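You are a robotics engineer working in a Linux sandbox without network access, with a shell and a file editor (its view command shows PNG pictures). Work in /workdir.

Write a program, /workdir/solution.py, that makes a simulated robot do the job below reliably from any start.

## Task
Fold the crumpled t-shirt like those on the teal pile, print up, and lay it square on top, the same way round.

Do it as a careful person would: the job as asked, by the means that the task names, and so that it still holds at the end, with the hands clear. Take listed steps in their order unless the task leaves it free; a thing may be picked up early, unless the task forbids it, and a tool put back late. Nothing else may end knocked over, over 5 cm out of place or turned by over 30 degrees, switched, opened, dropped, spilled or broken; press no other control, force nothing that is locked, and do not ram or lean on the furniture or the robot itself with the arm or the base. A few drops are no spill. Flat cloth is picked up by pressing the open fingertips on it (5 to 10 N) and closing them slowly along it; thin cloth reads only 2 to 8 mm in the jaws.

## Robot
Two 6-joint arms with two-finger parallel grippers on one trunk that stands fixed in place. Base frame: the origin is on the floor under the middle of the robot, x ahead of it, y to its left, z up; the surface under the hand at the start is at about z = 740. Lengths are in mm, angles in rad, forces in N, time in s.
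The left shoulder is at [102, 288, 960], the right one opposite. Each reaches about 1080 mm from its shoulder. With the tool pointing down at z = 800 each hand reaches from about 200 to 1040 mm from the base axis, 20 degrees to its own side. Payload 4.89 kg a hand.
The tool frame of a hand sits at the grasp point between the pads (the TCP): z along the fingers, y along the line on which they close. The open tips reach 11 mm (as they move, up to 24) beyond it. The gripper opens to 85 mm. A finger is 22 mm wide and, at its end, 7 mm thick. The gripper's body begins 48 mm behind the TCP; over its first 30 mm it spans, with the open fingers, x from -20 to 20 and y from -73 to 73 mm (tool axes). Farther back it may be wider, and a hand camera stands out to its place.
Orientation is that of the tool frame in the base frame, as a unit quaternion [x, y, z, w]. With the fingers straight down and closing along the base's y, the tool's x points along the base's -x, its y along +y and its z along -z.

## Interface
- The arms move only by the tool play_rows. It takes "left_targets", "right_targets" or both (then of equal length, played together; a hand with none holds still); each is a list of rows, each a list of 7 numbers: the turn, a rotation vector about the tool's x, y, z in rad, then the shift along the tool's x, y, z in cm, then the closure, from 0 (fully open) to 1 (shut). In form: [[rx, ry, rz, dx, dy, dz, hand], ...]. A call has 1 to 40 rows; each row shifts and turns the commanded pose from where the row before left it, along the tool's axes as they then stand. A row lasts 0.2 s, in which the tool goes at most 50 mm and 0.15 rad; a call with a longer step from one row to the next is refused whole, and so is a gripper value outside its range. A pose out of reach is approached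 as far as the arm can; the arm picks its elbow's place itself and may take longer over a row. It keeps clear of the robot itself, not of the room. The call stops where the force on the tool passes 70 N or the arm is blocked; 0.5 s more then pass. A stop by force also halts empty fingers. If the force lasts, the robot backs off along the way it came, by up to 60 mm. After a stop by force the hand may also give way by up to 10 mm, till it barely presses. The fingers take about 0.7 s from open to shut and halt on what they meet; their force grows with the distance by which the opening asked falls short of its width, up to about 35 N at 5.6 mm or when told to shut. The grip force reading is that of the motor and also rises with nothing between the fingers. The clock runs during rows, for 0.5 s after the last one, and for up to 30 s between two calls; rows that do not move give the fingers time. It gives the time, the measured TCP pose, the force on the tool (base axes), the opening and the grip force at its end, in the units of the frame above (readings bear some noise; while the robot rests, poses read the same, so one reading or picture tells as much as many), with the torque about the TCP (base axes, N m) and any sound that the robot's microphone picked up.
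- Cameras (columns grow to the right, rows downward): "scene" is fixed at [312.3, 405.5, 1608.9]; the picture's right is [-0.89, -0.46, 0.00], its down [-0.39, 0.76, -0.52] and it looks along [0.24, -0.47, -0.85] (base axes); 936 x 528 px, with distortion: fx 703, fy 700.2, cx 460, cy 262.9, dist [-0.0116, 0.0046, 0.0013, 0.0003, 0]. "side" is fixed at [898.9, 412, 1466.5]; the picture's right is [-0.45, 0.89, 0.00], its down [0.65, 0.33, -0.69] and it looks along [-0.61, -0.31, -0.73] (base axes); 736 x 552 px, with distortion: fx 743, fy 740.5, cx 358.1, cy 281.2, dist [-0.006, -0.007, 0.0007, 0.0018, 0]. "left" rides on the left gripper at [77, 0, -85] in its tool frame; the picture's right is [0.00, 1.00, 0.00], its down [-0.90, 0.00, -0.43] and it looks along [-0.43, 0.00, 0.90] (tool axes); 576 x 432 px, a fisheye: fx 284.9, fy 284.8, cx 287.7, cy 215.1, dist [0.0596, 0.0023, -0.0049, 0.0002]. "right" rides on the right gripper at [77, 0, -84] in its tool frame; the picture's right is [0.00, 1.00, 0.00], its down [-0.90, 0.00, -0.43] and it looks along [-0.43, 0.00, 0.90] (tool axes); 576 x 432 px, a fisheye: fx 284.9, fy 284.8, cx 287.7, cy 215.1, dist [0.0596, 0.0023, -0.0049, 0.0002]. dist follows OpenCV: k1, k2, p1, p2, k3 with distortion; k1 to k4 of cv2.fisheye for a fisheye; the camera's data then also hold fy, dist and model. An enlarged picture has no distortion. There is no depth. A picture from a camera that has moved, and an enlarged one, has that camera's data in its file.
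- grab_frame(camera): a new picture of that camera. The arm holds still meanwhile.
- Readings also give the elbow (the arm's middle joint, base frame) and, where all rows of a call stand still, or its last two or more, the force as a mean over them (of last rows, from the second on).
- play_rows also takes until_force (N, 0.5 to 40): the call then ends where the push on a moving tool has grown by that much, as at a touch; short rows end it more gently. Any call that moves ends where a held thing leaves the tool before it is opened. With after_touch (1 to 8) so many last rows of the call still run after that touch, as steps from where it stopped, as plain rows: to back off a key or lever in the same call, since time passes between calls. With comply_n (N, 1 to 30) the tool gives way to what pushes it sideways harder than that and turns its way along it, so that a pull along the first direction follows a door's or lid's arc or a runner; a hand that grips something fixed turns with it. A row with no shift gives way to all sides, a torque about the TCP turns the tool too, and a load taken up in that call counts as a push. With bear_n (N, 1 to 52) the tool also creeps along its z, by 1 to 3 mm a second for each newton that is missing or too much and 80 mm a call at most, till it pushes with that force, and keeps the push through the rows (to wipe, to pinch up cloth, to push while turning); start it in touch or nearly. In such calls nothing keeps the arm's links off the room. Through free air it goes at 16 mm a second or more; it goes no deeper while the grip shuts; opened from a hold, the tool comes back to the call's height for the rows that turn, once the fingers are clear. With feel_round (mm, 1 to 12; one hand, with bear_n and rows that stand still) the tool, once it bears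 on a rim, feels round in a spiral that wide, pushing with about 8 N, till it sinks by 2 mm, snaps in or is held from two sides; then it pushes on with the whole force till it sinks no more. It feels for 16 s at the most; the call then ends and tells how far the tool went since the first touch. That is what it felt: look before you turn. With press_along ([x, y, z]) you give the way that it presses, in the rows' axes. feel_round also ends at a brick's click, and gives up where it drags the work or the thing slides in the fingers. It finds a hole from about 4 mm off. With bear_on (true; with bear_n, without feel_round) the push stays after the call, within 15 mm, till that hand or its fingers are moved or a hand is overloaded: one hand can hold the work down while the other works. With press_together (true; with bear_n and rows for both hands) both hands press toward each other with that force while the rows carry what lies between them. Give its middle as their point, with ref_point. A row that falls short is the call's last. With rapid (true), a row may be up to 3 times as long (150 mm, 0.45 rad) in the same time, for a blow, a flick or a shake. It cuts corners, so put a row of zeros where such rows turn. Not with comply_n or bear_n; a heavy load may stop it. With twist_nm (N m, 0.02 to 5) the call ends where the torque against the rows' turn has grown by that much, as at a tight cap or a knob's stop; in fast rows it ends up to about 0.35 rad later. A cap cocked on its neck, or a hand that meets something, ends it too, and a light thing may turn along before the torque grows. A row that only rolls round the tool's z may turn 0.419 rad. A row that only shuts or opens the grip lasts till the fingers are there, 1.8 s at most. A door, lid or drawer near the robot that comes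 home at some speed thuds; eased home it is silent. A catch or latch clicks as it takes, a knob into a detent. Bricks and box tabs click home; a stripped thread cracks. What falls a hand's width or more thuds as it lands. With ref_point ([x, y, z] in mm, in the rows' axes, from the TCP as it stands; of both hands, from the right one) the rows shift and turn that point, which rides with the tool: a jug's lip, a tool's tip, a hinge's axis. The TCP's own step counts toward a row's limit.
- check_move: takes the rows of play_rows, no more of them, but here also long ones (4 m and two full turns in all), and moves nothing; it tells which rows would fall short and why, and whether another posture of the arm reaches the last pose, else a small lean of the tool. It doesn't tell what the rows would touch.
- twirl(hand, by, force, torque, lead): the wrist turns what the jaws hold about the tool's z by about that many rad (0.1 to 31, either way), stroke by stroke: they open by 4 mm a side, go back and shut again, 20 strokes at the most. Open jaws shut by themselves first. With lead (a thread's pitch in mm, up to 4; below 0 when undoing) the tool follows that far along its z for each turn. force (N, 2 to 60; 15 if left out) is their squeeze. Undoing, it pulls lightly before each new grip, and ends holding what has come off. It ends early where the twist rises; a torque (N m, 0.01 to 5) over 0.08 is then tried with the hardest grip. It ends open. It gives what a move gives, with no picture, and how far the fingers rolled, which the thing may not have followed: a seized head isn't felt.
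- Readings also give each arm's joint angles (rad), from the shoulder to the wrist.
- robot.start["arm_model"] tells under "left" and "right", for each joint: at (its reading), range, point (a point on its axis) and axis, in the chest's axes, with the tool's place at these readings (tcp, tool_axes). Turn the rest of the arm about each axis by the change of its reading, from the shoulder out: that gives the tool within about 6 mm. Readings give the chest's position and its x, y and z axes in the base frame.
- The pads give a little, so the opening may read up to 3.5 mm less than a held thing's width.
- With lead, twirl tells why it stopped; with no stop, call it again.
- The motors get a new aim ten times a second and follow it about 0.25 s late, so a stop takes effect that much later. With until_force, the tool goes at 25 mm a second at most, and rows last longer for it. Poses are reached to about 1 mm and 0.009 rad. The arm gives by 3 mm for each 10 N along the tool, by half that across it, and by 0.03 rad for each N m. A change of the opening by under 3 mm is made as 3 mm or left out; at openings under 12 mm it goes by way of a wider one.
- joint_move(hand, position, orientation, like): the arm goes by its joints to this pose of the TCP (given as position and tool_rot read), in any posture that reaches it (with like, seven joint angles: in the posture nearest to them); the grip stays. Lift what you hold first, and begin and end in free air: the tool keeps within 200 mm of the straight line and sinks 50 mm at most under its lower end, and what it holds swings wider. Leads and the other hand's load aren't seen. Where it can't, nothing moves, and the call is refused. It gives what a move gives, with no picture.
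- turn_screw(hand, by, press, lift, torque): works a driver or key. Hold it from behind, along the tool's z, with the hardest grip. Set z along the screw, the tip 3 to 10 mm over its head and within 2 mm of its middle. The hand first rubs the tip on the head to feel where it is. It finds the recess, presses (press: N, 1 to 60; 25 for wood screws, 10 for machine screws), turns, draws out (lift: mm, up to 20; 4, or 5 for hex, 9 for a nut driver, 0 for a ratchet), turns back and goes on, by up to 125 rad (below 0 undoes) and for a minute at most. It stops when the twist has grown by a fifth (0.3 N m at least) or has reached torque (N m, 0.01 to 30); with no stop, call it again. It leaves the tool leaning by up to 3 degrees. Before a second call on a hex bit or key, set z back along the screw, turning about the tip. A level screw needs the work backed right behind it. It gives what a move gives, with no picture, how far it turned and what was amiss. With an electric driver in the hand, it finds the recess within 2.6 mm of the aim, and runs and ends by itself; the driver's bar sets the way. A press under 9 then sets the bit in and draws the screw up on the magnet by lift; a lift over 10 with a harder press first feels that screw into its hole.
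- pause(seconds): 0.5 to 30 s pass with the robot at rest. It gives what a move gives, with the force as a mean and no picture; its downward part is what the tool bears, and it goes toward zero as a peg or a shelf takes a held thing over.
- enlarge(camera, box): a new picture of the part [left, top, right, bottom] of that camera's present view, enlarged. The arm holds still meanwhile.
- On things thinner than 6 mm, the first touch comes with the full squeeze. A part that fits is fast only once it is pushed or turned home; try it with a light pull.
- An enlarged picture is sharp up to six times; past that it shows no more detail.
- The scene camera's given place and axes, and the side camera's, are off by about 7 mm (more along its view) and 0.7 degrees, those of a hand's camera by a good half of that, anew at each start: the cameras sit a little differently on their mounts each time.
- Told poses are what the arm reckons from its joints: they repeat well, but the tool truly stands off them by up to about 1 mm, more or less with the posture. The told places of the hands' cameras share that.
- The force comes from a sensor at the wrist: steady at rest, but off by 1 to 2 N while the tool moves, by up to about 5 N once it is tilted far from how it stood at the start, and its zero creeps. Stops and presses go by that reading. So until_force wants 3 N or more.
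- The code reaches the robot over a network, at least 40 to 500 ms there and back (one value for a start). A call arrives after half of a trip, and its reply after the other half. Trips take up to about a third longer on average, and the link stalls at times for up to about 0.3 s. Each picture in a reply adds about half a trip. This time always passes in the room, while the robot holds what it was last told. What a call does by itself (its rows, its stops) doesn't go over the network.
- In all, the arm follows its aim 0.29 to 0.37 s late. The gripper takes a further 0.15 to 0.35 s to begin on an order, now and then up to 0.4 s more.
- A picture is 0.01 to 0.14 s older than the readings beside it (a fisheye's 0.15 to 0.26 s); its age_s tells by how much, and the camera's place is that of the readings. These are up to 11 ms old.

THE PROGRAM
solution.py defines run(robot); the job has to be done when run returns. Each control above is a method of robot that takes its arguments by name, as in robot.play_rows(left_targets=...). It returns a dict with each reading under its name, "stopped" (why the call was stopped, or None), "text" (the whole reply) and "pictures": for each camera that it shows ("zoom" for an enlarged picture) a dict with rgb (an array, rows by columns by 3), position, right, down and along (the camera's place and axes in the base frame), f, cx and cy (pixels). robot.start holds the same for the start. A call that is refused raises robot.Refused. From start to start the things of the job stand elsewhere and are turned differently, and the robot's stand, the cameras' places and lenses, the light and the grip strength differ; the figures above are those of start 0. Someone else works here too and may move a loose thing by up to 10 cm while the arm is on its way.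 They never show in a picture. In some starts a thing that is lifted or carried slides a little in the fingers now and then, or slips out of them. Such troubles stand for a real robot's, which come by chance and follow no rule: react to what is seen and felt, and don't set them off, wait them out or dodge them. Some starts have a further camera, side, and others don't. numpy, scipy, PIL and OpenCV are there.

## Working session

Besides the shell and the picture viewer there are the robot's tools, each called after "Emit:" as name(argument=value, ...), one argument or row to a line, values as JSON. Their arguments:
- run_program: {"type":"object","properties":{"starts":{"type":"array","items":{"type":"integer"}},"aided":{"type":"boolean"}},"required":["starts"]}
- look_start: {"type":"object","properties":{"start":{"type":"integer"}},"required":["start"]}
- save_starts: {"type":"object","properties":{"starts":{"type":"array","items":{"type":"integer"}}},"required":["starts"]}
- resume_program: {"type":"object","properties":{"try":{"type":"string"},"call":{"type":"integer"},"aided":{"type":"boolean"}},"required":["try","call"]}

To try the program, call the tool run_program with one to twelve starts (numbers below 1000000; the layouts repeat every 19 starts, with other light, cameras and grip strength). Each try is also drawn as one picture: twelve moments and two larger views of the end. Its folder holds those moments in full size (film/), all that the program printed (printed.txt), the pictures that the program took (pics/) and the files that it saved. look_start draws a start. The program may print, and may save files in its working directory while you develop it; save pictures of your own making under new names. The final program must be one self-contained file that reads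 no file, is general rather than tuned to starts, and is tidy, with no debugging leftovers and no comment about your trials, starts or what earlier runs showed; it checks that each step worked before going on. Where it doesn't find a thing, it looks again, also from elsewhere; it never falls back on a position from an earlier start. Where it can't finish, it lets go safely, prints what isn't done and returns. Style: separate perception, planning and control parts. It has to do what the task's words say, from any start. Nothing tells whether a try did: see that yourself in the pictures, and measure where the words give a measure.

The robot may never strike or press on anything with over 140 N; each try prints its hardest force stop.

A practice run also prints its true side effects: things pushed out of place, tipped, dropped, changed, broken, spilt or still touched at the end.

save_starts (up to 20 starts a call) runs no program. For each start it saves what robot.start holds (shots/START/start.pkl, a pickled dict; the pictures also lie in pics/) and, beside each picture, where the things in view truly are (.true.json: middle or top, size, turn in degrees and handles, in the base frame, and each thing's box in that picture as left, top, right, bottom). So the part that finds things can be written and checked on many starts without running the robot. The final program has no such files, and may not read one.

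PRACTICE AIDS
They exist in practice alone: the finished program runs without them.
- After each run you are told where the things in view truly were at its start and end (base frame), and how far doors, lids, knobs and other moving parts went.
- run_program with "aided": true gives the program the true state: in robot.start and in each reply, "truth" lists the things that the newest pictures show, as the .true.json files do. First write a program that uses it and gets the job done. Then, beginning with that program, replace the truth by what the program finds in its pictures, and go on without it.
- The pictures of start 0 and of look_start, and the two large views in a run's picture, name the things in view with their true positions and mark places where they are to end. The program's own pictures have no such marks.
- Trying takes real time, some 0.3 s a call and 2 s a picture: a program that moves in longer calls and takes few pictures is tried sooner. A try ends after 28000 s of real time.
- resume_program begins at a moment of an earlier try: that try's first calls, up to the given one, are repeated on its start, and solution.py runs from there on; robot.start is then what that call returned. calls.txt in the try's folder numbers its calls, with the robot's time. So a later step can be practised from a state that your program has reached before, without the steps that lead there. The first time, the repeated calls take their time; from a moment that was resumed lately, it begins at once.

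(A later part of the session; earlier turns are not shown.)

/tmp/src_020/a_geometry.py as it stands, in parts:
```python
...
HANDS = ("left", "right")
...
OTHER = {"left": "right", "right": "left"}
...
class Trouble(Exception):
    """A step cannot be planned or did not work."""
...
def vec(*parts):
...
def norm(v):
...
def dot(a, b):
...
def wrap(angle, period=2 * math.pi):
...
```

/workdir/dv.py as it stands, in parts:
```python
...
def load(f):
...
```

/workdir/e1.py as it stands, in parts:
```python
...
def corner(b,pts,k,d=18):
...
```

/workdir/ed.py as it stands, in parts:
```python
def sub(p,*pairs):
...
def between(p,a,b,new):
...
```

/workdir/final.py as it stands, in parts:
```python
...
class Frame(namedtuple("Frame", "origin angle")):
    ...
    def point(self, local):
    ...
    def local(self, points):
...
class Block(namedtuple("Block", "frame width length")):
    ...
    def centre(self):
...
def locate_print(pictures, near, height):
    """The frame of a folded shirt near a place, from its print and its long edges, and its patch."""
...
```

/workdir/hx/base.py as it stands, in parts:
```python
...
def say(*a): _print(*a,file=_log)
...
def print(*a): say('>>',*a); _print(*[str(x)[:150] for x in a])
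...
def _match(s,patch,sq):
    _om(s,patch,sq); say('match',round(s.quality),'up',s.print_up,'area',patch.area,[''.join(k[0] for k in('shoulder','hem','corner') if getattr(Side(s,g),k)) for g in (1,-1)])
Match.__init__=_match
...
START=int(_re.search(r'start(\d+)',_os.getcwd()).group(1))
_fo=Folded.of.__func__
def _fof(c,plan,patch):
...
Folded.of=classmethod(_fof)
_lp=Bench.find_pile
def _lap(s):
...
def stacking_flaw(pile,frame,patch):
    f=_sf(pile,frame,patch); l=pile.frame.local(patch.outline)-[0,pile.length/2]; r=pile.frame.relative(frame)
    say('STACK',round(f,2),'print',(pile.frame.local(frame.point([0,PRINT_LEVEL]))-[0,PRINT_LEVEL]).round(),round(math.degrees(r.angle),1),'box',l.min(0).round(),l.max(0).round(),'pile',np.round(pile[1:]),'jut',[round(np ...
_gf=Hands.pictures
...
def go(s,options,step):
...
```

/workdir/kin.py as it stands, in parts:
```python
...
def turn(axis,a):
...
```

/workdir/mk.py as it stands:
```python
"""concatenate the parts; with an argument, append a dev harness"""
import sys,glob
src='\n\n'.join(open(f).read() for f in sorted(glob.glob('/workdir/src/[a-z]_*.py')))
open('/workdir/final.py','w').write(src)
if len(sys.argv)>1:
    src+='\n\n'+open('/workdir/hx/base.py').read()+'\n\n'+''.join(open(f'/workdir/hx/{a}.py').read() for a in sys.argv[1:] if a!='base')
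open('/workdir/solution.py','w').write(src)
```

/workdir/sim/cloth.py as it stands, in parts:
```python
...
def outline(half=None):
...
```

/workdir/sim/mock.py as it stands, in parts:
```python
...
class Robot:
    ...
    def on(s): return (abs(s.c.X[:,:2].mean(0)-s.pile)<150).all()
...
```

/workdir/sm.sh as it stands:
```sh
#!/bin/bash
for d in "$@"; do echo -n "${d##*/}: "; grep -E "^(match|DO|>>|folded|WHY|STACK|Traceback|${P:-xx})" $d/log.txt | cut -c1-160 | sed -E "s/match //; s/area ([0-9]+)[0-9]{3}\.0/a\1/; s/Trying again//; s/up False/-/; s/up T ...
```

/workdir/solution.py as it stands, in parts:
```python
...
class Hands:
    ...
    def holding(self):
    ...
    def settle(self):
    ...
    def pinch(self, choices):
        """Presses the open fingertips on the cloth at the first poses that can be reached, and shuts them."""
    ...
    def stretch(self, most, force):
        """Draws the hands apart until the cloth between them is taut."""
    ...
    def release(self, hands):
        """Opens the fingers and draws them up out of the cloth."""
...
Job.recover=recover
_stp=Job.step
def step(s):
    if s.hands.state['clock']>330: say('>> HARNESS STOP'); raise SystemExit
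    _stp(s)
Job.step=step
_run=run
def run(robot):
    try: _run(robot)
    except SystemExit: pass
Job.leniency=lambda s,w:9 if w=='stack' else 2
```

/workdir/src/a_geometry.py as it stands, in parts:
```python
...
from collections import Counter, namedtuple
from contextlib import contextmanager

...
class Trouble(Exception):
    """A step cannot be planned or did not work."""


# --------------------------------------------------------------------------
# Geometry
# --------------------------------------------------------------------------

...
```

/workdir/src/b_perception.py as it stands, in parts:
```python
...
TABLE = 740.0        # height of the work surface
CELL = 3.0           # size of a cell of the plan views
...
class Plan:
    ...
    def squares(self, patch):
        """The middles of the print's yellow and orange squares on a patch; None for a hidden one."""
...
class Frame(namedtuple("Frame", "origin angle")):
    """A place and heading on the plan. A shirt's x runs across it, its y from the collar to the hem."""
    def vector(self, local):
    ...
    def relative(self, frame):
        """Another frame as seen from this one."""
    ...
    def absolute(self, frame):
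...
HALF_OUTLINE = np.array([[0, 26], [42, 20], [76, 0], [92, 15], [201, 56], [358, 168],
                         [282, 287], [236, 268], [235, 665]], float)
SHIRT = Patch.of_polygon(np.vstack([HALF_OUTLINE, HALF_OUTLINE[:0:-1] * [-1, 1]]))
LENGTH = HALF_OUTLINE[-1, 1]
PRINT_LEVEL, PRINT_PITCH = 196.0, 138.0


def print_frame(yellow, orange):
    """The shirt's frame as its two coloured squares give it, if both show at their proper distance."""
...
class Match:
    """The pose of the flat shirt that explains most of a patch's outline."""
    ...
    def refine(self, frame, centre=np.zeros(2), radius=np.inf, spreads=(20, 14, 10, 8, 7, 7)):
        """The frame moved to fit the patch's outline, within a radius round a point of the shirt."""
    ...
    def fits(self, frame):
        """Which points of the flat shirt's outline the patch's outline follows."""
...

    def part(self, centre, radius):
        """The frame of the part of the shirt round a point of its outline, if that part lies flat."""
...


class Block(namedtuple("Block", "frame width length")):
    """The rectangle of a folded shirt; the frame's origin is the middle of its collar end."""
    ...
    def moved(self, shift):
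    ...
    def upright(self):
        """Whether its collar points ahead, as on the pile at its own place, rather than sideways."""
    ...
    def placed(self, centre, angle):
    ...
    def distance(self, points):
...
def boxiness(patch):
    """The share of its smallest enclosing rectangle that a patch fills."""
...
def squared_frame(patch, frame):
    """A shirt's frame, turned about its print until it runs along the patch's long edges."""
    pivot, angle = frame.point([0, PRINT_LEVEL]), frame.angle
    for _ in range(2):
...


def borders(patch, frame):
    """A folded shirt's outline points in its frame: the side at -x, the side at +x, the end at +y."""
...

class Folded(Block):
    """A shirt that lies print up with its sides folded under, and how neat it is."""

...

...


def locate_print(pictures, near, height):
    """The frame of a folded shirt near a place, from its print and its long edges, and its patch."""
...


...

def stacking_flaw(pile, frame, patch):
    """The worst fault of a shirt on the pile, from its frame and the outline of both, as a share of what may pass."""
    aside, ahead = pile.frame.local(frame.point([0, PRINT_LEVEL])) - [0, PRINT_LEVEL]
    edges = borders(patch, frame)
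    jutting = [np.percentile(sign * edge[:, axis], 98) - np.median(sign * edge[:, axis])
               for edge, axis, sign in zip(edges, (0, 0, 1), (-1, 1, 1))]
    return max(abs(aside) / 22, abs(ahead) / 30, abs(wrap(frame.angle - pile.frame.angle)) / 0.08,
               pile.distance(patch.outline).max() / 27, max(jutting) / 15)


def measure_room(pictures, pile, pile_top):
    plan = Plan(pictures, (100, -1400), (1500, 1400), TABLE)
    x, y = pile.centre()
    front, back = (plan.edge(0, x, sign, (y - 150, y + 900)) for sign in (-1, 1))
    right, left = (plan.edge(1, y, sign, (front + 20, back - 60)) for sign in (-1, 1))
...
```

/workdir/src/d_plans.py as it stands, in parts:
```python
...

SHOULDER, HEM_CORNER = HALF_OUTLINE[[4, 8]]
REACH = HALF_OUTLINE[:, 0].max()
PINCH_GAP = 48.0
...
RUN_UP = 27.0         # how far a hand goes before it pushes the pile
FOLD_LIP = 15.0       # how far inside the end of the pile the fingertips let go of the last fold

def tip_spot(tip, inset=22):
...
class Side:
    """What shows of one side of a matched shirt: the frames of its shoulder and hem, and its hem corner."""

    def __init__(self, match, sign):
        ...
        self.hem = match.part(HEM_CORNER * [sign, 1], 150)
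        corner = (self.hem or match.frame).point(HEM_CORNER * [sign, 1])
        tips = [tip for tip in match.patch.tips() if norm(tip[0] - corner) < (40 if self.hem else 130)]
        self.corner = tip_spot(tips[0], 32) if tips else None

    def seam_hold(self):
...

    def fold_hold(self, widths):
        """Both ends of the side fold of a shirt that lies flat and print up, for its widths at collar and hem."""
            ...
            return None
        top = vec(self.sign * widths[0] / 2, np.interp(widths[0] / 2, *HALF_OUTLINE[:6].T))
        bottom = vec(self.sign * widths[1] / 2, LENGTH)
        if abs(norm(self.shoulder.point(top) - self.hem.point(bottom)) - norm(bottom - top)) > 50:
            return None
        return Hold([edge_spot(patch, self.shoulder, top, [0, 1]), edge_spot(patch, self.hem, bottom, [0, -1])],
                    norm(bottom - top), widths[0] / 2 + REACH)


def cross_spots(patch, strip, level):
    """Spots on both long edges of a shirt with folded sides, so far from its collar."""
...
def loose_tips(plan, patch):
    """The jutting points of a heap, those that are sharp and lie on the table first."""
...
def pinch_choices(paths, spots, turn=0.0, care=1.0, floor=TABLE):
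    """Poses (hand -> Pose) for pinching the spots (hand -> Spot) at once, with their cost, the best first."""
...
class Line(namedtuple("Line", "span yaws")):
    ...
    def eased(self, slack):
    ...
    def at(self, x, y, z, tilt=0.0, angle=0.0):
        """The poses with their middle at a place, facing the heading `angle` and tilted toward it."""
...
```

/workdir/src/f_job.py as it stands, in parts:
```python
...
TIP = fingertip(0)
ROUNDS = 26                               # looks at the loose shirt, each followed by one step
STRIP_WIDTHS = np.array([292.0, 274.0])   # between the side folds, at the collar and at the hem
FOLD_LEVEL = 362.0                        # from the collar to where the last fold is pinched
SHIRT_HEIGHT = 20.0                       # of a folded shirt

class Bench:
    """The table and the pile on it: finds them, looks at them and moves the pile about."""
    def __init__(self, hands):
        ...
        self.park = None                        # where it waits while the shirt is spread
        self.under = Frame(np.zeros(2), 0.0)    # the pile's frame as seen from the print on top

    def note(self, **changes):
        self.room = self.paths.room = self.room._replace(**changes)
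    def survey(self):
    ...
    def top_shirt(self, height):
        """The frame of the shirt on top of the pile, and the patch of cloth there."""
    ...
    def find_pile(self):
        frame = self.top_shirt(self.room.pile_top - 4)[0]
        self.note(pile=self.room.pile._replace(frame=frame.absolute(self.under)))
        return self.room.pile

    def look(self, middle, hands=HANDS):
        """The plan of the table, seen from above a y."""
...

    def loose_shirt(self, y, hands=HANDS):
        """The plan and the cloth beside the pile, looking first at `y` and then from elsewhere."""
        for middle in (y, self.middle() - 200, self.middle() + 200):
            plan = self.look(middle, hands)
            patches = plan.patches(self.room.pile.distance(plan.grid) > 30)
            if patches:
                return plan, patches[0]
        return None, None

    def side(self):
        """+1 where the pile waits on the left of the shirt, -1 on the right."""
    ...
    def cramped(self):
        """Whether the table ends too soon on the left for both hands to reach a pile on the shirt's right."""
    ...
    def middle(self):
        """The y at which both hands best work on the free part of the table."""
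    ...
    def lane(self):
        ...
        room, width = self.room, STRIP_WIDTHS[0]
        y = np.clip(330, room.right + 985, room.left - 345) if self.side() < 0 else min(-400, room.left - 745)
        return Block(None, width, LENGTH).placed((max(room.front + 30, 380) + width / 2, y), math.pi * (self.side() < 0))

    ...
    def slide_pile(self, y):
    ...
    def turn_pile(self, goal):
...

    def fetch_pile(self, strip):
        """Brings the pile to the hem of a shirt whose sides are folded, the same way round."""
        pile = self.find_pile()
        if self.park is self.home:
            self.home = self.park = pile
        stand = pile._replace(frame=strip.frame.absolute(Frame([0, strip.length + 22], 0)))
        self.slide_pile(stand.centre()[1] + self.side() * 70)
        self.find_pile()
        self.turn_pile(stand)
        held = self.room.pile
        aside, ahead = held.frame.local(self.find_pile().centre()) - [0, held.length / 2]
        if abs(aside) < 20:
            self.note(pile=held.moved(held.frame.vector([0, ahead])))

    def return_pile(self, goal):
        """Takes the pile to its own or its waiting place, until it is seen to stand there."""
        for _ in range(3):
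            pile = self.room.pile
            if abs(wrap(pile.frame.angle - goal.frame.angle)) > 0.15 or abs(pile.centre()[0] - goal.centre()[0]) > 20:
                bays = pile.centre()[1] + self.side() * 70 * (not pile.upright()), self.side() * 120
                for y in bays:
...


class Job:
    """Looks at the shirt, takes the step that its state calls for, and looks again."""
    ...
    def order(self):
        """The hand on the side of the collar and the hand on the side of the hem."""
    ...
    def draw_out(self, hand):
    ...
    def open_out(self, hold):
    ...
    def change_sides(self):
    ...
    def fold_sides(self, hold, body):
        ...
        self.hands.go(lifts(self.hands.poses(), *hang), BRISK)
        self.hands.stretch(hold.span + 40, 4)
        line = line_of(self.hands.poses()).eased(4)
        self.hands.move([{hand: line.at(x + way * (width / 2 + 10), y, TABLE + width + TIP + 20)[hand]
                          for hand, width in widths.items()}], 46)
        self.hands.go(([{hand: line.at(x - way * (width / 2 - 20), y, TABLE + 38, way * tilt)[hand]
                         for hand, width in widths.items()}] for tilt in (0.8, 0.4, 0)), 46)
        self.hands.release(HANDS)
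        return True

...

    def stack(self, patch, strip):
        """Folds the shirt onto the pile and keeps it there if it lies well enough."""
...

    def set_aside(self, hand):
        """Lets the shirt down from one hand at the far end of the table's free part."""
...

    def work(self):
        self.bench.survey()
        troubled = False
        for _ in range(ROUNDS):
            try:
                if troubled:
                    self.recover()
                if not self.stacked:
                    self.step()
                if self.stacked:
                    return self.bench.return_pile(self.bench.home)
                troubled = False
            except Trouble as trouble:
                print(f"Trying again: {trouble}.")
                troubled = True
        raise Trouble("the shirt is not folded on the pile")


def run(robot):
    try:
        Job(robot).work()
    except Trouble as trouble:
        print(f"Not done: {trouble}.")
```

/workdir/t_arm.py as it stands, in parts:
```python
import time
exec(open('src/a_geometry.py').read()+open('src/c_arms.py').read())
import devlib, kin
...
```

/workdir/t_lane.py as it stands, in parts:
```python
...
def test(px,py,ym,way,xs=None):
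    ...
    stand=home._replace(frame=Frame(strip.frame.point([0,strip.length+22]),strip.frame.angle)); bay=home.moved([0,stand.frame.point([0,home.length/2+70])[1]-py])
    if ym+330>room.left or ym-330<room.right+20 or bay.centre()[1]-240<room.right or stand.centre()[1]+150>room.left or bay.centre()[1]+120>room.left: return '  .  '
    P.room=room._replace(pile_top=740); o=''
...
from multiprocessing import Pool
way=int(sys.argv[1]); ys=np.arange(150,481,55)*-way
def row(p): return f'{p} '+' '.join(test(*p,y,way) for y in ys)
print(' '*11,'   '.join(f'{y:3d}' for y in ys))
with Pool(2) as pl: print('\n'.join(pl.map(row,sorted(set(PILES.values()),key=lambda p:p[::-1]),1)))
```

```bash
cd /workdir && export OMP_NUM_THREADS=1 && sed -i 's/stand.centre()\[1\]+150>room.left or bay.centre()\[1\]+120>room.left/stand.centre()[1]+100>room.left/; s/ys=np.arange(150,481,55)\*-way/ys=np.array(eval(sys.argv[2]))/; s/sorted(set(PILES.values()),key=lambda p:p\[::-1\])/[PILES[k] for k in eval(sys.argv[3])]/' t_lane.py && python3 t_lane.py 1 "[-280,-310,-340,-370,-400,-430,-460]" "[14,16,12,1]" && python3 t_lane.py -1 "[130,160,190,220,250,280]" "[12,1,11,13,16]"
```

```text
            -280   -310   -340   -370   -400   -430   -460
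(552, -924)   .     .     .   00R33 00R31 00R12 00R31
(702, -674) 00L42 00R38 00R15 00R35 00R34 00R33 00R62
(452, -624) 11L12 11L32 00R33 00R33 00R31 00R12 00R31
(652, -624) 11L32 00R35 00R34 00R33 00R32 00R31 00R31
            130   160   190   220   250   280
(452, -624) 66R16 66R15 55R13 22R13   .     .  
(652, -624) XXR18 XXR15 jjR14 99R13   .     .  
(602, -574) XXR16 XXR15 55R13 22R13 22R13 11R12
(502, -574) XXR16 66R15 55R13 22R13 22R13 11R12
(702, -674) XXR19 XXR17   .     .     .     .  
```

```bash
cd /workdir && export OMP_NUM_THREADS=1 && cat > gr.py <<'EOF'
"""gr.py dir... : growth of the pile's outline by the packet"""
from dv import *
for d in sys.argv[1:]:
    L=open(d+'/log.txt').read().split('\n')
    for i,l in enumerate(L):
        if l!='DO roll': continue
        num=lambda xs:[int(re.match(r'#(\d+)',x).group(1)) for x in xs if 'pictures [' in x][:2]
        a,b=num(L[i::-1]),num(L[i:i+30])
        if len(b)<2: continue
        (p1,r),(p2,_),(p3,_),(p4,_)=[load(f'{d}/p{n:03d}.pkl') for n in a+b]
        for top in (r.pile_top,779):
            f,pa=locate_print(p1+p2,r.pile.centre(),top-4); g,pb=locate_print(p3+p4,r.pile.centre(),top+16)
            ex=lambda p:np.r_[-np.percentile(f.local(p.outline),1,0),np.percentile(f.local(p.outline),99,0)]
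            print(d[-11:],round(top),'pile',ex(pa).round(),'growth',(ex(pb)-ex(pa)).round(),'print',(f.local(g.point([0,196]))-[0,196]).round())
EOF
python3 gr.py runs/021_start{4,12,0,7} runs/020_start*
```

```text
/021_start4 775 pile [147. 140. 142. 352.] growth [  28. -135.    4.   17.] print [-23. -19.]
/021_start4 779 pile [144. 140. 141. 352.] growth [  28. -137.    4.   14.] print [-23. -19.]
021_start12 768 pile [141. 145. 135. 350.] growth [  24. -109.   22.   15.] print [  9. -27.]
021_start12 779 pile [141. 145. 134. 348.] growth [  21. -115.   23.   14.] print [ 10. -26.]
/021_start0 767 pile [139. 146. 138. 353.] growth [  23. -137.   13.   16.] print [ -9. -14.]
/021_start0 779 pile [135. 146. 135. 350.] growth [  24. -143.   14.   16.] print [ -8. -13.]
/021_start7 773 pile [141.  -1. 137. 352.] growth [10. 13. 19. 22.] print [  9. -20.]
/021_start7 779 pile [137.  -5. 137. 352.] growth [11. 13. 19. 22.] print [ 12. -20.]
/020_start0 772 pile [137. 147. 137. 351.] growth [   9. -136.    5.   12.] print [-13. -33.]
/020_start0 779 pile [135. 149. 138. 349.] growth [   8. -141.    2.   10.] print [-11. -33.]
020_start12 768 pile [141. 149. 138. 349.] growth [   3. -135.   18.   10.] print [ 7. -8.]
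020_start12 779 pile [136. 148. 135. 346.] growth [   3. -139.   19.    9.] print [  6. -11.]
/020_start4 771 pile [138. 151. 141. 352.] growth [  24. -142.    6.    1.] print [ -6. -13.]
/020_start4 779 pile [136. 151. 141. 351.] growth [  22. -147.    6.   -1.] print [ -5. -13.]
```

```bash
cd /workdir && export OMP_NUM_THREADS=1 && cp -r src /tmp/src_021 && python3 - <<'EOF'
from ed import *
between('src/b_perception.py','class Folded(Block):','def locate_print(',
'''def measure_strip(plan, patch, width):
    """A shirt that lies print up with its sides folded under, and its worst fault as a share of what may pass."""
    printed = print_frame(*plan.squares(patch))
    if not printed or boxiness(patch) < 0.7:
        return None, np.inf
    frame = squared_frame(patch, printed)
    low, high, end = (np.median(edge[:, axis]) for edge, axis in zip(borders(patch, frame), (0, 0, 1)))
    widest = np.ptp(frame.local(patch.outline)[:, 0])
    faults = ((high - low - width) / 17, (widest - width) / 27, (low + high) / 2 / 24, (end - LENGTH - 10) / 30,
              wrap(printed.angle - frame.angle) / 0.075, max(0.96 - boxiness(patch), 0) / 0.08)
    return Block(Frame(frame.point([(low + high) / 2, 0]), frame.angle), high - low, end), max(map(abs, faults))


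''')
between('src/b_perception.py','def stacking_flaw(','def measure_room(',
'''def stacking_flaw(pile, frame, patch):
    """The worst fault of a shirt on the pile, from its frame and the outline of both, as a share of what may pass."""
    aside, ahead = pile.frame.local(frame.origin + frame.vector([0, PRINT_LEVEL])) - [0, PRINT_LEVEL]
    edges = borders(patch, frame)
    jutting = max(np.percentile(sign * edge[:, axis], 98) - np.median(sign * edge[:, axis])
                  for edge, axis, sign in zip(edges, (0, 0, 1), (-1, 1, 1)))
    points = pile.frame.local(patch.outline)
    faults = (aside / 24, (ahead + PRINT_LEAD) / 18, wrap(frame.angle - pile.frame.angle) / 0.07, jutting / 14,
              max(np.ptp(points[:, 0]) - pile.width, 0) / 28, max(abs(points[:, 0]).max() - pile.width / 2, 0) / 24,
              pile.distance(patch.outline).max() / 29)
    return max(map(abs, faults))


''')
sub('src/b_perception.py','frame.origin + frame.vector([0, PRINT_LEVEL])','frame.point([0, PRINT_LEVEL])',
'PRINT_LEVEL, PRINT_PITCH = 196.0, 138.0\n','PRINT_LEVEL, PRINT_PITCH = 196.0, 138.0\nPRINT_LEAD = 20.0    # how much nearer to the collar end the print of a well-laid shirt shows than the pile\'s\n',
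'''    def part(self, centre, radius):''','''    def flatness(self, sign, frame):
        """The share of one half of the flat shirt's outline that the patch follows, starting from a frame."""
        frame = self.refine(frame, vec(200 * sign, 330), 400)
        return self.fits(frame)[SHIRT.outline[:, 0] * sign > 60].mean()

    def part(self, centre, radius):''')
sub('src/d_plans.py',
'''frames of its shoulder and hem, and its hem corner."""''','''frames of its shoulder and hem, its sleeve and corner."""''',
'''        corner = (self.hem or match.frame).point(HEM_CORNER * [sign, 1])
        tips = [tip for tip in match.patch.tips() if norm(tip[0] - corner) < (40 if self.hem else 130)]
        self.corner = tip_spot(tips[0], 32) if tips else None
''','''        self.corner = self.tip_near((self.hem or match.frame).point(HEM_CORNER * [sign, 1]), 40 if self.hem else 130)
        self.sleeve = self.shoulder and self.tip_near(self.shoulder.point(CUFF * [sign, 1]), 40)

    def tip_near(self, point, radius):
        return next((tip_spot(tip, 32) for tip in self.match.patch.tips() if norm(tip[0] - point) < radius), None)
''',
'SHOULDER, HEM_CORNER = HALF_OUTLINE[[4, 8]]\nREACH = HALF_OUTLINE[:, 0].max()','SHOULDER, CUFF, HEM_CORNER = HALF_OUTLINE[[4, 5, 8]]\nREACH = CUFF[0]',
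'def fold_hold(self, widths):','def fold_hold(self, widths, flatness):',
'''        top = vec(self.sign * widths[0] / 2, np.interp''','''        if self.match.flatness(self.sign, self.shoulder) < flatness:
            return None
        top = vec(self.sign * widths[0] / 2, np.interp''',
'''        if abs(norm(self.shoulder.point(top) - self.hem.point(bottom)) - norm(bottom - top)) > 50:
            return None
''','',
'FOLD_LIP = 15.0 ','FOLD_LIP = 10.0 ')
sub('src/f_job.py',
'ROUNDS = 26   ','ROUNDS = 45   ','[292.0, 274.0]','[280.0, 262.0]','FOLD_LEVEL = 362.0','FOLD_LEVEL = 381.0',
'''        self.under = Frame(np.zeros(2), 0.0)    # the pile's frame as seen from the print on top
''','''        self.under = Frame(np.zeros(2), 0.0)    # the pile's frame as seen from the print on top
        self.top = None                         # the frame and outline of the top shirt as last seen
''',
'''        frame = self.top_shirt(self.room.pile_top - 4)[0]
        self.note(pile=self.room.pile._replace(frame=frame.absolute(self.under)))
        return self.room.pile
''','''        self.top = self.top_shirt(self.room.pile_top - 4)
        self.note(pile=self.room.pile._replace(frame=self.top[0].absolute(self.under)))
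        return self.room.pile

    def check_pile(self):
        """Finds the waiting pile again. Where someone else has put it is its place from then on."""
        left = self.room.pile
        if norm(self.find_pile().centre() - left.centre()) > 25 and self.park is self.home:
            self.home = self.park = self.room.pile
''',
'''            plan = self.look(middle, hands)
            patches = plan.patches(self.room.pile.distance(plan.grid) > 30)
''','''            plan = self.look(middle, hands)
            shown = plan.cloth[(self.room.pile.distance(plan.grid) < -20) & plan.seen]
            if len(hands) == 2 and (~shown).sum() * CELL ** 2 > 5000:
                self.check_pile()
            patches = plan.patches(self.room.pile.distance(plan.grid) > 30)
''',
'room.left - 345) if self.side() < 0 else min(-400, room.left - 745)','room.left - 350) if self.side() < 0 else min(-390, room.left - 685)',
'''pile.centre()[1] + self.side() * 70 * (not pile.upright())''','''pile.centre()[1] + self.side() * BAY * (not pile.upright())''',
'SHIRT_HEIGHT = 20.0  ','BAY = 60.0                                # how far from its stand at the hem the pile is turned\nSHIRT_HEIGHT = 20.0  ',
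'''        self.hands.stretch(hold.span + 40, 4)
''','''        self.hands.stretch(hold.span + 40, 4)
        self.hands.settle()
''',
'''                          for hand, width in widths.items()}], 46)
        self.hands.go(([{hand: line.at(x - way * (width / 2 - 20), y, TABLE + 38, way * tilt)[hand]
                         for hand, width in widths.items()}] for tilt in (0.8, 0.4, 0)), 46)
''','''                          for hand, width in widths.items()}], 30)
        self.hands.go(([{hand: line.eased(slack).at(x - way * (width / 2 - 20), y, TABLE + 38, way * tilt)[hand]
                         for hand, width in widths.items()} for slack in (0, 22)] for tilt in (0.8, 0.4, 0)), 40)
''')
between('src/f_job.py','    def fetch_pile(self, strip):','    def return_pile(',
'''    def fetch_pile(self, strip):
        """Brings the pile to the hem of a shirt whose sides are folded, the same way round; gives it as seen there.

        The hands feel where it stands crosswise. The camera's error along that line is also the error with which
        it showed the pile lengthwise before the turn."""
        self.check_pile()
        stand = self.room.pile._replace(frame=strip.frame.absolute(Frame([0, strip.length + 22], 0)))
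        self.slide_pile(stand.centre()[1] + self.side() * BAY)
        lengthwise = self.find_pile().frame.vector([0, 1])
        self.turn_pile(stand)
        held = self.room.pile
        seen = held.placed(self.find_pile().centre(), held.frame.angle)
        error = held.frame.vector([held.frame.local(seen.centre())[0], 0])
        felt = held.moved(held.frame.vector([0, -dot(error, lengthwise)]))
        if norm(felt.centre() - seen.centre()) > 25:
            return self.room.pile
        self.note(pile=felt)
        return seen

''')
between('src/f_job.py','    def stack(self, patch, strip):','    def set_aside(',
'''    def stack(self):
        """Folds a shirt whose sides are neatly folded onto the pile, and keeps it there if it lies well."""
        bench = self.bench
        plan, patch = bench.loose_shirt(bench.middle())
        strip, flaw = measure_strip(plan, patch, STRIP_WIDTHS.mean()) if patch else (None, np.inf)
        self.judge("sides", flaw, "the sides are not folded neatly")
        self.pile_out = True
        pile = bench.fetch_pile(strip)
        self.roll(cross_spots(patch, strip, FOLD_LEVEL))
        frame, patch = bench.top_shirt(bench.room.pile_top + SHIRT_HEIGHT - 4)
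        self.judge("stack", stacking_flaw(pile, frame, patch), "the shirt does not lie square on the pile")
        bench.count_in(frame.relative(pile.frame))
        self.stacked = True

    def deliver(self):
        """Takes the pile back to its place and makes sure that the shirt still lies well on it."""
        bench = self.bench
        bench.return_pile(bench.home)
        bench.park = bench.home
        if stacking_flaw(bench.room.pile, *bench.top) > 0.3 + self.leniency("stack"):
            bench.count_out()
            self.stacked = False
            raise Trouble("the shirt has shifted on the pile")

    # Deciding

    def leniency(self, what):
        """The fault that may pass, which grows slowly with the attempts."""
        return 1 + 0.04 * max(self.tried[what] - 1, 0) ** 2

    def judge(self, what, flaw, complaint):
        self.tried[what] += 1
        if not flaw <= self.leniency(what):
            raise Trouble(complaint)

    def step(self):
        bench = self.bench
        plan, patch = bench.loose_shirt(bench.middle())
        if not patch:
            return self.clear_pile()
        match = Match(patch, plan.squares(patch))
        sides = [Side(match, sign) for sign in (1, -1)] if match.quality > 500 and not bench.cramped() else []
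        sides.sort(key=lambda side: match.frame.vector([side.sign, 0])[0])
        holds = [side.fold_hold(STRIP_WIDTHS - 11, 0.92 - 0.006 * self.tried["open"]) for side in sides]
        if any(self.fold_sides(hold, patch.centre) for hold in holds if hold):
            self.tried["open"] = 0
            return self.stack()
        self.tried["open"] += 1
        stuck = self.tried["open"] % 7 == 0
        holds = [] if stuck else [*map(Side.seam_hold, sides), *map(Side.rough_hold, sides)]
        if any(self.open_out(hold) for hold in holds if hold):
            return
        tips, skip = loose_tips(plan, patch), self.tried["tip"] % 3
        self.tried["tip"] += 1
        spots = [side.sleeve if stuck else side.hem and side.corner for side in sides]
        spots = [spot for spot in spots if spot] + tips[skip:] + tips[:skip]
        hands = ["left" if bench.cramped() else self.order()[int(not sides or match.frame.local(spot.point)[1] > 400)]
                 for spot in spots]
        grasps = [*zip(hands, spots), *zip(map(OTHER.get, hands), spots)]
        self.hands.pinch(poses for hand, spot in grasps for _, poses in pinch_choices(self.paths, {hand: spot}))
        hand = self.hands.holding()[0]
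        if bench.cramped() and hand == "left":
            self.change_sides()
        self.draw_out(hand)

''')
between('src/f_job.py','    def work(self):',None,
'''    def work(self):
        self.bench.survey()
        troubled = False
        for _ in range(ROUNDS):
            try:
                if troubled:
                    self.recover()
                if not self.stacked:
                    self.step()
                if self.stacked:
                    return self.deliver()
                troubled = False
            except FAULTS as fault:
                print(f"Trying again: {fault}.")
                troubled = True
        self.give_up()
        raise Trouble("the pile is not back at its place" if self.stacked else "the shirt is not folded on the pile")

    def give_up(self):
        """Lets go, puts the pile back and raises the hands, each as far as it can be done."""
        bench = self.bench
        for action in (self.recover, lambda: bench.return_pile(bench.home), lambda: self.hands.release(HANDS)):
            with suppress(*FAULTS):
                action()


def run(robot):
    try:
        Job(robot).work()
    except FAULTS as fault:
        print(f"Not done: {fault}.")
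''')
sub('src/f_job.py','''    def look(self, middle, hands=HANDS):''','''    def count_in(self, under):
        """A new shirt is on top, from whose frame the pile's is `under`."""
        self.under = under
        self.note(pile_top=self.room.pile_top + SHIRT_HEIGHT)

    def count_out(self):
        self.under = Frame(np.zeros(2), 0.0)
        self.note(pile_top=self.room.pile_top - SHIRT_HEIGHT)

    def look(self, middle, hands=HANDS):''')
sub('src/a_geometry.py','import contextmanager','import contextmanager, suppress',
'''did not work."""

''','''did not work."""


FAULTS = Trouble, ValueError, IndexError   # the last two arise where a picture shows too little to measure

''')
between('hx/base.py','_fo=Folded.of','_lp=Bench.find_pile','''_ms=measure_strip
def measure_strip(plan,patch,width):
    f,flaw=_ms(plan,patch,width)
    if f:
        p=f.frame.relative(print_frame(*plan.squares(patch)))
        say('folded',f.centre().round(),round(math.degrees(f.frame.angle),1),'w',round(f.width),'W',round(np.ptp(f.frame.local(patch.outline)[:,0])),'l',round(f.length),'off',round(p.point([0,PRINT_LEVEL])[0]),'skew',round(math.degrees(p.angle),1),'box',round(boxiness(patch),2),'flaw',round(flaw,2))
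    return f,flaw
''')
sub('hx/base.py',"'area',patch.area,[","'area',patch.area,[round(s.flatness(g,Side(s,g).shoulder),2) for g in (1,-1) if Side(s,g).shoulder and Side(s,g).hem],[")
sub('hx/base.py',"'box',l.min(0).round(),l.max(0).round(),","'box',l.min(0).round(),l.max(0).round(),'W',round(np.ptp(l[:,0])),")
open('hx/cap.py','w').write('''_stp=Job.step
def step(s):
    if s.hands.state['clock']>CAP or _time.time()-_t0>REAL: say('>> HARNESS STOP'); raise SystemExit
    _stp(s)
Job.step=step
_rc=Job.recover
def recover(s):
    if s.hands.state['clock']>CAP+100 or _time.time()-_t0>REAL+600: say('>> HARNESS STOP'); raise SystemExit
    _rc(s)
Job.recover=recover
_run=run
def run(robot):
    try: _run(robot)
    except SystemExit: pass
CAP,REAL=330,2400
''')
EOF
grep -n "HALF\b" src/*.py; python3 mk.py easy && FLAT=1 timeout 550 python3 loc.py solution.py a 16:1 12:1 1:3 7:1 2>&1 | tail -5; W=600 ./sm.sh loc/a_start{16_1,12_1,1_3,7_1}
```

```text
12:1 real 24 sim 107 active 22 open 0.4  [] 
1:3 real 23 sim 107 active 22 open 0.36  [] 
7:1 real 23 sim 108 active 23 open 0.36  [] 
16:1 real 414 sim 1140 active 800 open 0.36  [] 
a_start16_1: 2700 UP a326 [np.float64(1.0), np.float64(1.0)] [shc, shc];change_sides;slide;draw_out;887 - a192 [] [s, sc];open_out;882 UP a258 [np.float64(0.4)] [hc, shc];open_out;1079 - a294 [] [sc, sc];open_out;1423 UP a285 [] [hc, sc];open_out;995 - a289 [np.float64(0.66)] [c, shc];open_out;1522 UP a289 [] [c, sc];draw_out;769 UP a175 [] [, sc];open_out;990 - a244 [np.float64(0.6)] [, shc];open_out;1262 UP a272 [] [hc, sc];open_out;1012 - a277 [] [c, sc];open_out;1362 UP a276 [] [hc, s];open_out;904 - a242 [np.float64(0.67)] [hc, shc];open_out;1131 UP a247 [] [hc, s];draw_out;1114 - a210 [] [s, sc];open

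a_start12_1: 2590 UP a324 [np.float64(1.0), np.float64(1.0)] [shc, shc];fold_sides;folded [525. 218.] -178.7 w 259 W 279 l 658 off -1 skew 0.4 box 0.9 flaw 0.8;slide;turn;roll;STACK 3.3 print [-15. -16.] -9.8 box [-176. -188.] [203. 185.] W 379 pile [286. 361.] jut [6, 31, 16];turn;slide;STACK 3.11 print [-15. -16.] -9.8 box [-171. -186.] [202. 187.] W 373 pile [286. 361.] jut [7, 30, 12];

a_start1_3: 2600 UP a324 [np.float64(1.0), np.float64(1.0)] [shc, shc];fold_sides;folded [574. 224.] -178.3 w 259 W 279 l 661 off 5 skew 0.7 box 0.9 flaw 0.76;slide;turn;roll;STACK 2.3 print [ 7. -8.] -1.1 box [-179. -188.] [168. 186.] W 347 pile [282. 362.] jut [10, 13, 4];turn;slide;STACK 2.24 print [ 7. -8.] -1.1 box [-180. -180.] [165. 189.] W 345 pile [282. 362.] jut [12, 14, 4];

a_start7_1: 2670 UP a326 [np.float64(0.99), np.float64(1.0)] [shc, shc];fold_sides;folded [685. 328.] -178.7 w 256 W 273 l 662 off 0 skew 1.2 box 0.91 flaw 0.86;slide;turn;roll;STACK 2.69 print [-3. 10.] 0.2 box [-157. -173.] [203. 193.] W 359 pile [284. 362.] jut [11, 36, 2];turn;slide;STACK 3.28 print [-3. 10.] 0.2 box [-157. -172.] [210. 194.] W 367 pile [284. 362.] jut [10, 46, 3];
```

```bash
cd /workdir && export OMP_NUM_THREADS=1 && sed -i "s/\[round(s.flatness(g,Side(s,g).shoulder),2)/[round(float(s.flatness(g,Side(s,g).shoulder)),2)/" hx/base.py && cat > hx/fail.py <<'EOF'
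_sf2=stacking_flaw; _k=[0]
def stacking_flaw(*a):
    _k[0]+=1; f=_sf2(*a)
    return 9 if _k[0]==1 and START in (21,28) else f
EOF
python3 mk.py cap fail && FLAT=1 timeout 550 python3 loc.py solution.py a 2:1 2>&1 | tail -5; W=1000 ./sm.sh loc/a_start2_1
```

```text
2:1 real 143 sim 333 active 200 open 0.14  [] 
a_start2_1: 2745 UP a327 [1.0, 1.0] [shc, shc];fold_sides;folded [536. 399.] -178.3 w 256 W 272 l 662 off 5 skew 0.8 box 0.91 flaw 0.85;slide;turn;roll;STACK 1.95 print [ 10. -49.] -1.3 box [-170. -196.] [173. 173.] W 343 pile [288. 361.] jut [11, 14, 2];>> : the shirt does not lie square on the pile.;clear;set_aside;turn;slide;626 UP a58 [] [, ];draw_out;497 - a64 [] [c, hc];draw_out;403 - a74 [] [c, hc];draw_out;406 - a76 [] [hc, c];draw_out;369 - a74 [] [hc, c];draw_out;433 - a83 [] [, hc];draw_out;422 - a90 [] [, c];draw_out;>> : the shirts free end is not in view.;clear;set_aside;>> HARNESS STOP;
```

Emit:
run_program(
  starts=[20,21,22,24,25,27,28,30,31,32,33,35],
  aided=true,
)

```text
start 20: the program ran to its end; ended at 119 s after 51 calls; force stops 0; side effects: none; picture: runs/022_start20/film.png
truly, at the start (base frame, mm): teal t-shirt middle [724.0, 4.0, 781.0], its own corners (two of the hem, then the upper outer ends) [[583.0, 25.0, 742.0], [721.0, 22.0, 741.0], [652.0, -86.0, 743.0], [643.0, 71.0, 741.0]], the middle of its top edge [864.0, 18.0, 749.0], 13% lying open
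truly, at the end (base frame, mm): teal t-shirt middle [736.0, 38.0, 744.0], its own corners (two of the hem, then the upper outer ends) [[528.0, -313.0, 742.0], [899.0, -315.0, 747.0], [778.0, 220.0, 750.0], [418.0, 199.0, 741.0]], the middle of its top edge [768.0, 342.0, 742.0], 83% lying open; folded teal t-shirt middle [669.0, -619.0, 749.0], turned -91.0 degrees; folded teal t-shirt middle [652.0, -624.0, 769.0], turned -89.0 degrees

start 21: the program ran to its end; ended at 82 s after 40 calls; force stops 0; side effects: none; picture: runs/022_start21/film.png
truly, at the start (base frame, mm): teal t-shirt middle [582.0, 185.0, 781.0], its own corners (two of the hem, then the upper outer ends) [[457.0, 255.0, 742.0], [586.0, 203.0, 741.0], [483.0, 127.0, 743.0], [529.0, 276.0, 741.0]], the middle of its top edge [718.0, 149.0, 749.0], 13% lying open; folded teal t-shirt middle [502.0, -324.0, 769.0], turned -89.0 degrees; folded teal t-shirt middle [519.0, -319.0, 749.0], turned -91.0 degrees
truly, at the end (base frame, mm): teal t-shirt middle [750.0, 294.0, 745.0], its own corners (two of the hem, then the upper outer ends) [[921.0, -35.0, 756.0], [598.0, -52.0, 742.0], [420.0, 451.0, 742.0], [782.0, 444.0, 745.0]], the middle of its top edge [764.0, 596.0, 742.0], 78% lying open

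start 22: the program ran to its end; ended at 127 s after 66 calls; force stops 0; side effects: none; picture: runs/022_start22/film.png
truly, at the start (base frame, mm): teal t-shirt middle [571.0, 191.0, 781.0], its own corners (two of the hem, then the upper outer ends) [[440.0, 248.0, 742.0], [573.0, 209.0, 741.0], [478.0, 123.0, 743.0], [510.0, 276.0, 741.0]], the middle of its top edge [710.0, 169.0, 749.0], 13% lying open
truly, at the end (base frame, mm): teal t-shirt middle [734.0, 314.0, 749.0], its own corners (two of the hem, then the upper outer ends) [[863.0, -57.0, 753.0], [500.0, 61.0, 747.0], [535.0, 526.0, 743.0], [659.0, 369.0, 757.0]], the middle of its top edge [863.0, 640.0, 753.0], 63% lying open

start 24: the program ran to its end; ended at 115 s after 51 calls; force stops 0; side effects: none; picture: runs/022_start24/film.png
truly, at the start (base frame, mm): teal t-shirt middle [545.0, 225.0, 781.0], its own corners (two of the hem, then the upper outer ends) [[405.0, 251.0, 742.0], [543.0, 243.0, 741.0], [469.0, 138.0, 743.0], [466.0, 295.0, 741.0]], the middle of its top edge [685.0, 234.0, 749.0], 13% lying open; folded teal t-shirt middle [452.0, -374.0, 769.0], turned -89.0 degrees; folded teal t-shirt middle [469.0, -369.0, 749.0], turned -91.0 degrees
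truly, at the end (base frame, mm): teal t-shirt middle [739.0, 242.0, 746.0], its own corners (two of the hem, then the upper outer ends) [[547.0, -120.0, 742.0], [915.0, -93.0, 746.0], [803.0, 432.0, 752.0], [451.0, 411.0, 753.0]], the middle of its top edge [770.0, 533.0, 742.0], 80% lying open

start 25: the program ran to its end; ended at 97 s after 48 calls; force stops 0; side effects: none; picture: runs/022_start25/film.png
truly, at the start (base frame, mm): teal t-shirt middle [700.0, 162.0, 781.0], its own corners (two of the hem, then the upper outer ends) [[572.0, 225.0, 742.0], [703.0, 180.0, 741.0], [604.0, 99.0, 743.0], [643.0, 250.0, 741.0]], the middle of its top edge [837.0, 133.0, 749.0], 13% lying open; folded teal t-shirt middle [652.0, -424.0, 769.0], turned -89.0 degrees; folded teal t-shirt middle [669.0, -419.0, 749.0], turned -91.0 degrees
truly, at the end (base frame, mm): teal t-shirt middle [737.0, 182.0, 747.0], its own corners (two of the hem, then the upper outer ends) [[657.0, 84.0, 742.0], [909.0, -140.0, 741.0], [431.0, 29.0, 748.0], [866.0, 531.0, 751.0]], the middle of its top edge [566.0, 368.0, 742.0], 62% lying open; folded teal t-shirt middle [652.0, -424.0, 769.0], turned -89.0 degrees; folded teal t-shirt middle [669.0, -419.0, 749.0], turned -91.0 degrees

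start 27: the program ran to its end; ended at 77 s after 40 calls; force stops 0; side effects: none; picture: runs/022_start27/film.png
truly, at the start (base frame, mm): teal t-shirt middle [764.0, 43.0, 781.0], its own corners (two of the hem, then the upper outer ends) [[657.0, 137.0, 742.0], [772.0, 59.0, 741.0], [655.0, 6.0, 743.0], [732.0, 143.0, 741.0]], the middle of its top edge [889.0, -21.0, 749.0], 13% lying open; folded teal t-shirt middle [702.0, -474.0, 769.0], turned -89.0 degrees; folded teal t-shirt middle [719.0, -469.0, 749.0], turned -91.0 degrees
truly, at the end (base frame, mm): teal t-shirt middle [759.0, 138.0, 745.0], its own corners (two of the hem, then the upper outer ends) [[935.0, -199.0, 742.0], [603.0, -224.0, 742.0], [426.0, 304.0, 718.0], [809.0, 319.0, 747.0]], the middle of its top edge [774.0, 435.0, 742.0], 79% lying open; folded teal t-shirt middle [719.0, -469.0, 749.0], turned -91.0 degrees; folded teal t-shirt middle [702.0, -474.0, 769.0], turned -89.0 degrees

start 28: the program ran to its end; ended at 96 s after 51 calls; force stops 0; side effects: none; picture: runs/022_start28/film.png
truly, at the start (base frame, mm): teal t-shirt middle [441.0, 62.0, 781.0], its own corners (two of the hem, then the upper outer ends) [[334.0, 156.0, 742.0], [449.0, 78.0, 741.0], [331.0, 26.0, 743.0], [409.0, 162.0, 741.0]], the middle of its top edge [566.0, -3.0, 749.0], 13% lying open
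truly, at the end (base frame, mm): teal t-shirt middle [711.0, 97.0, 747.0], its own corners (two of the hem, then the upper outer ends) [[516.0, -253.0, 742.0], [916.0, -240.0, 745.0], [773.0, 282.0, 749.0], [440.0, 225.0, 741.0]], the middle of its top edge [737.0, 372.0, 742.0], 80% lying open

start 30: the program ran to its end; ended at 113 s after 58 calls; force stops 0; side effects: none; picture: runs/022_start30/film.png
truly, at the start (base frame, mm): teal t-shirt middle [678.0, 37.0, 781.0], its own corners (two of the hem, then the upper outer ends) [[552.0, 105.0, 742.0], [681.0, 55.0, 741.0], [579.0, -22.0, 743.0], [624.0, 127.0, 741.0]], the middle of its top edge [814.0, 3.0, 749.0], 13% lying open; folded teal t-shirt middle [602.0, -574.0, 769.0], turned -89.0 degrees; folded teal t-shirt middle [619.0, -569.0, 749.0], turned -91.0 degrees
truly, at the end (base frame, mm): teal t-shirt middle [743.0, 37.0, 745.0], its own corners (two of the hem, then the upper outer ends) [[933.0, -311.0, 751.0], [554.0, -305.0, 745.0], [409.0, 200.0, 747.0], [792.0, 192.0, 748.0]], the middle of its top edge [754.0, 329.0, 742.0], 80% lying open

start 31: the program ran to its end; ended at 111 s after 52 calls; force stops 0; side effects: none; picture: runs/022_start31/film.png
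truly, at the start (base frame, mm): teal t-shirt middle [535.0, -89.0, 781.0], its own corners (two of the hem, then the upper outer ends) [[395.0, -59.0, 742.0], [533.0, -71.0, 741.0], [457.0, -174.0, 743.0], [458.0, -17.0, 741.0]], the middle of its top edge [675.0, -84.0, 749.0], 13% lying open; folded teal t-shirt middle [452.0, -624.0, 769.0], turned -89.0 degrees; folded teal t-shirt middle [469.0, -619.0, 749.0], turned -91.0 degrees
truly, at the end (base frame, mm): teal t-shirt middle [735.0, 39.0, 744.0], its own corners (two of the hem, then the upper outer ends) [[530.0, -322.0, 742.0], [901.0, -303.0, 746.0], [789.0, 210.0, 753.0], [418.0, 205.0, 743.0]], the middle of its top edge [766.0, 341.0, 742.0], 83% lying open

start 32: the program ran to its end; ended at 137 s after 64 calls; force stops 0; side effects: none; picture: runs/022_start32/film.png
truly, at the start (base frame, mm): teal t-shirt middle [623.0, 32.0, 781.0], its own corners (two of the hem, then the upper outer ends) [[483.0, 58.0, 742.0], [621.0, 51.0, 741.0], [548.0, -55.0, 743.0], [544.0, 102.0, 741.0]], the middle of its top edge [763.0, 42.0, 749.0], 13% lying open; folded teal t-shirt middle [502.0, -574.0, 769.0], turned -89.0 degrees; folded teal t-shirt middle [519.0, -569.0, 749.0], turned -91.0 degrees
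truly, at the end (base frame, mm): teal t-shirt middle [737.0, 37.0, 748.0], its own corners (two of the hem, then the upper outer ends) [[891.0, -329.0, 745.0], [572.0, -191.0, 741.0], [582.0, 325.0, 753.0], [564.0, 29.0, 741.0]], the middle of its top edge [808.0, 305.0, 742.0], 56% lying open; folded teal t-shirt middle [519.0, -569.0, 749.0], turned -91.0 degrees; folded teal t-shirt middle [502.0, -574.0, 769.0], turned -89.0 degrees

start 33: the program ran to its end; ended at 117 s after 54 calls; force stops 0; side effects: tee pile was pushed out of place; picture: runs/022_start33/film.png
truly, at the start (base frame, mm): teal t-shirt middle [559.0, -394.0, 781.0], its own corners (two of the hem, then the upper outer ends) [[430.0, -334.0, 742.0], [562.0, -375.0, 741.0], [465.0, -460.0, 743.0], [500.0, -307.0, 741.0]], the middle of its top edge [697.0, -419.0, 749.0], 13% lying open
truly, at the end (base frame, mm): teal t-shirt middle [687.0, -470.0, 746.0], its own corners (two of the hem, then the upper outer ends) [[735.0, -643.0, 742.0], [738.0, -801.0, 741.0], [326.0, -551.0, 743.0], [875.0, -139.0, 761.0]], the middle of its top edge [525.0, -230.0, 743.0], 76% lying open; folded teal t-shirt middle [557.0, 122.0, 769.0], turned -90.0 degrees; folded teal t-shirt middle [570.0, 122.0, 749.0], turned -90.0 degrees

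start 35: the program ran to its end; ended at 86 s after 44 calls; force stops 0; side effects: tee pile was pushed out of place; picture: runs/022_start35/film.png
truly, at the start (base frame, mm): teal t-shirt middle [783.0, -172.0, 781.0], its own corners (two of the hem, then the upper outer ends) [[643.0, -147.0, 742.0], [781.0, -153.0, 741.0], [708.0, -259.0, 743.0], [704.0, -103.0, 741.0]], the middle of its top edge [923.0, -161.0, 749.0], 13% lying open; folded teal t-shirt middle [702.0, -674.0, 769.0], turned -89.0 degrees; folded teal t-shirt middle [719.0, -669.0, 749.0], turned -91.0 degrees
truly, at the end (base frame, mm): teal t-shirt middle [774.0, -124.0, 755.0], its own corners (two of the hem, then the upper outer ends) [[790.0, -460.0, 743.0], [682.0, -305.0, 748.0], [634.0, -56.0, 744.0], [566.0, -20.0, 748.0]], the middle of its top edge [822.0, 68.0, 742.0], 41% lying open; folded teal t-shirt middle [699.0, 367.0, 769.0], turned -88.0 degrees; folded teal t-shirt middle [712.0, 369.0, 749.0], turned -89.0 degrees
```

```bash
cd /workdir; for d in runs/022_start*; do echo -n "${d##*_}: "; grep -o "real [0-9]* clk [0-9.]*" $d/log.txt | awk 'NR%8==0{printf "%s/%s ",$2,$4} {l=$2"/"$4} END{print l}'; done; W=400 ./sm.sh runs/022_start*
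```

```text
start20: 335/23.4 1452/51.0 2050/76.7 2677/103.7 3203/119.0
start21: 397/20.8 1328/42.8 2061/69.3 2508/81.7
start22: 200/17.1 889/35.6 1399/59.6 1951/78.6 2421/103.1 2943/121.2 3033/127.3
start24: 234/24.2 1125/47.8 1765/75.5 2210/97.8 2644/114.4
start25: 441/22.1 1550/48.8 2038/67.9 2765/88.2 2997/96.9
start27: 311/18.7 1415/43.5 2098/65.6 2607/77.4
start28: 253/17.8 1084/37.7 1890/60.5 2353/80.3 2836/95.5
start30: 277/21.4 1077/41.7 1574/64.0 2110/83.8 2565/103.8 2761/113.0
start31: 246/20.2 1339/45.2 1913/67.7 2422/89.1 3057/111.0
start32: 249/21.0 1028/43.2 1498/65.1 2053/86.8 2642/113.8 3065/135.3 3079/136.9
start33: 236/19.4 971/45.6 1758/67.6 2264/89.4 2917/112.7 2976/116.8
start35: 90/17.1 826/37.9 1576/59.4 2450/84.5 2480/85.8
022_start20: 228 - a41 [] [hc, ];draw_out;1467 UP a231 [] [sc, s];open_out;1116 - a273 [0.86] [shc, hc];open_out;>> HARNESS STOP;

022_start21: 257 - a41 [] [, ];draw_out;1481 UP a212 [] [sc, s];open_out;>> HARNESS STOP;

022_start22: 250 - a41 [] [hc, ];draw_out;664 - a148 [] [hc, c];draw_out;1012 - a196 [] [hc, c];draw_out;>> HARNESS STOP;

022_start24: 242 - a42 [] [hc, ];draw_out;1381 UP a201 [] [sc, s];open_out;1070 - a270 [0.88] [shc, hc];open_out;>> HARNESS STOP;

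022_start25: 271 - a40 [] [hc, ];draw_out;548 - a137 [] [hc, ];draw_out;>> HARNESS STOP;

022_start27: 291 - a41 [] [, hc];draw_out;1182 UP a174 [] [sc, ];open_out;>> HARNESS STOP;

022_start28: 233 - a39 [] [, ];draw_out;1115 UP a177 [] [sc, ];open_out;1105 - a268 [0.99] [shc, hc];open_out;>> HARNESS STOP;

022_start30: 245 - a40 [] [hc, ];draw_out;630 - a168 [0.49] [c, shc];open_out;draw_out;1031 UP a162 [] [sc, s];open_out;>> HARNESS STOP;

022_start31: 224 - a42 [] [, ];draw_out;1533 UP a233 [] [sc, s];open_out;1225 - a282 [0.83] [shc, hc];open_out;>> HARNESS STOP;

022_start32: 248 - a39 [] [, hc];draw_out;517 UP a115 [] [, s];draw_out;701 UP a171 [] [, sc];open_out;draw_out;>> HARNESS STOP;

022_start33: 229 - a41 [] [hc, ];change_sides;slide;draw_out;443 - a165 [] [s, c];draw_out;>> HARNESS STOP;

022_start35: 256 - a42 [] [, ];change_sides;slide;draw_out;>> HARNESS STOP;
```

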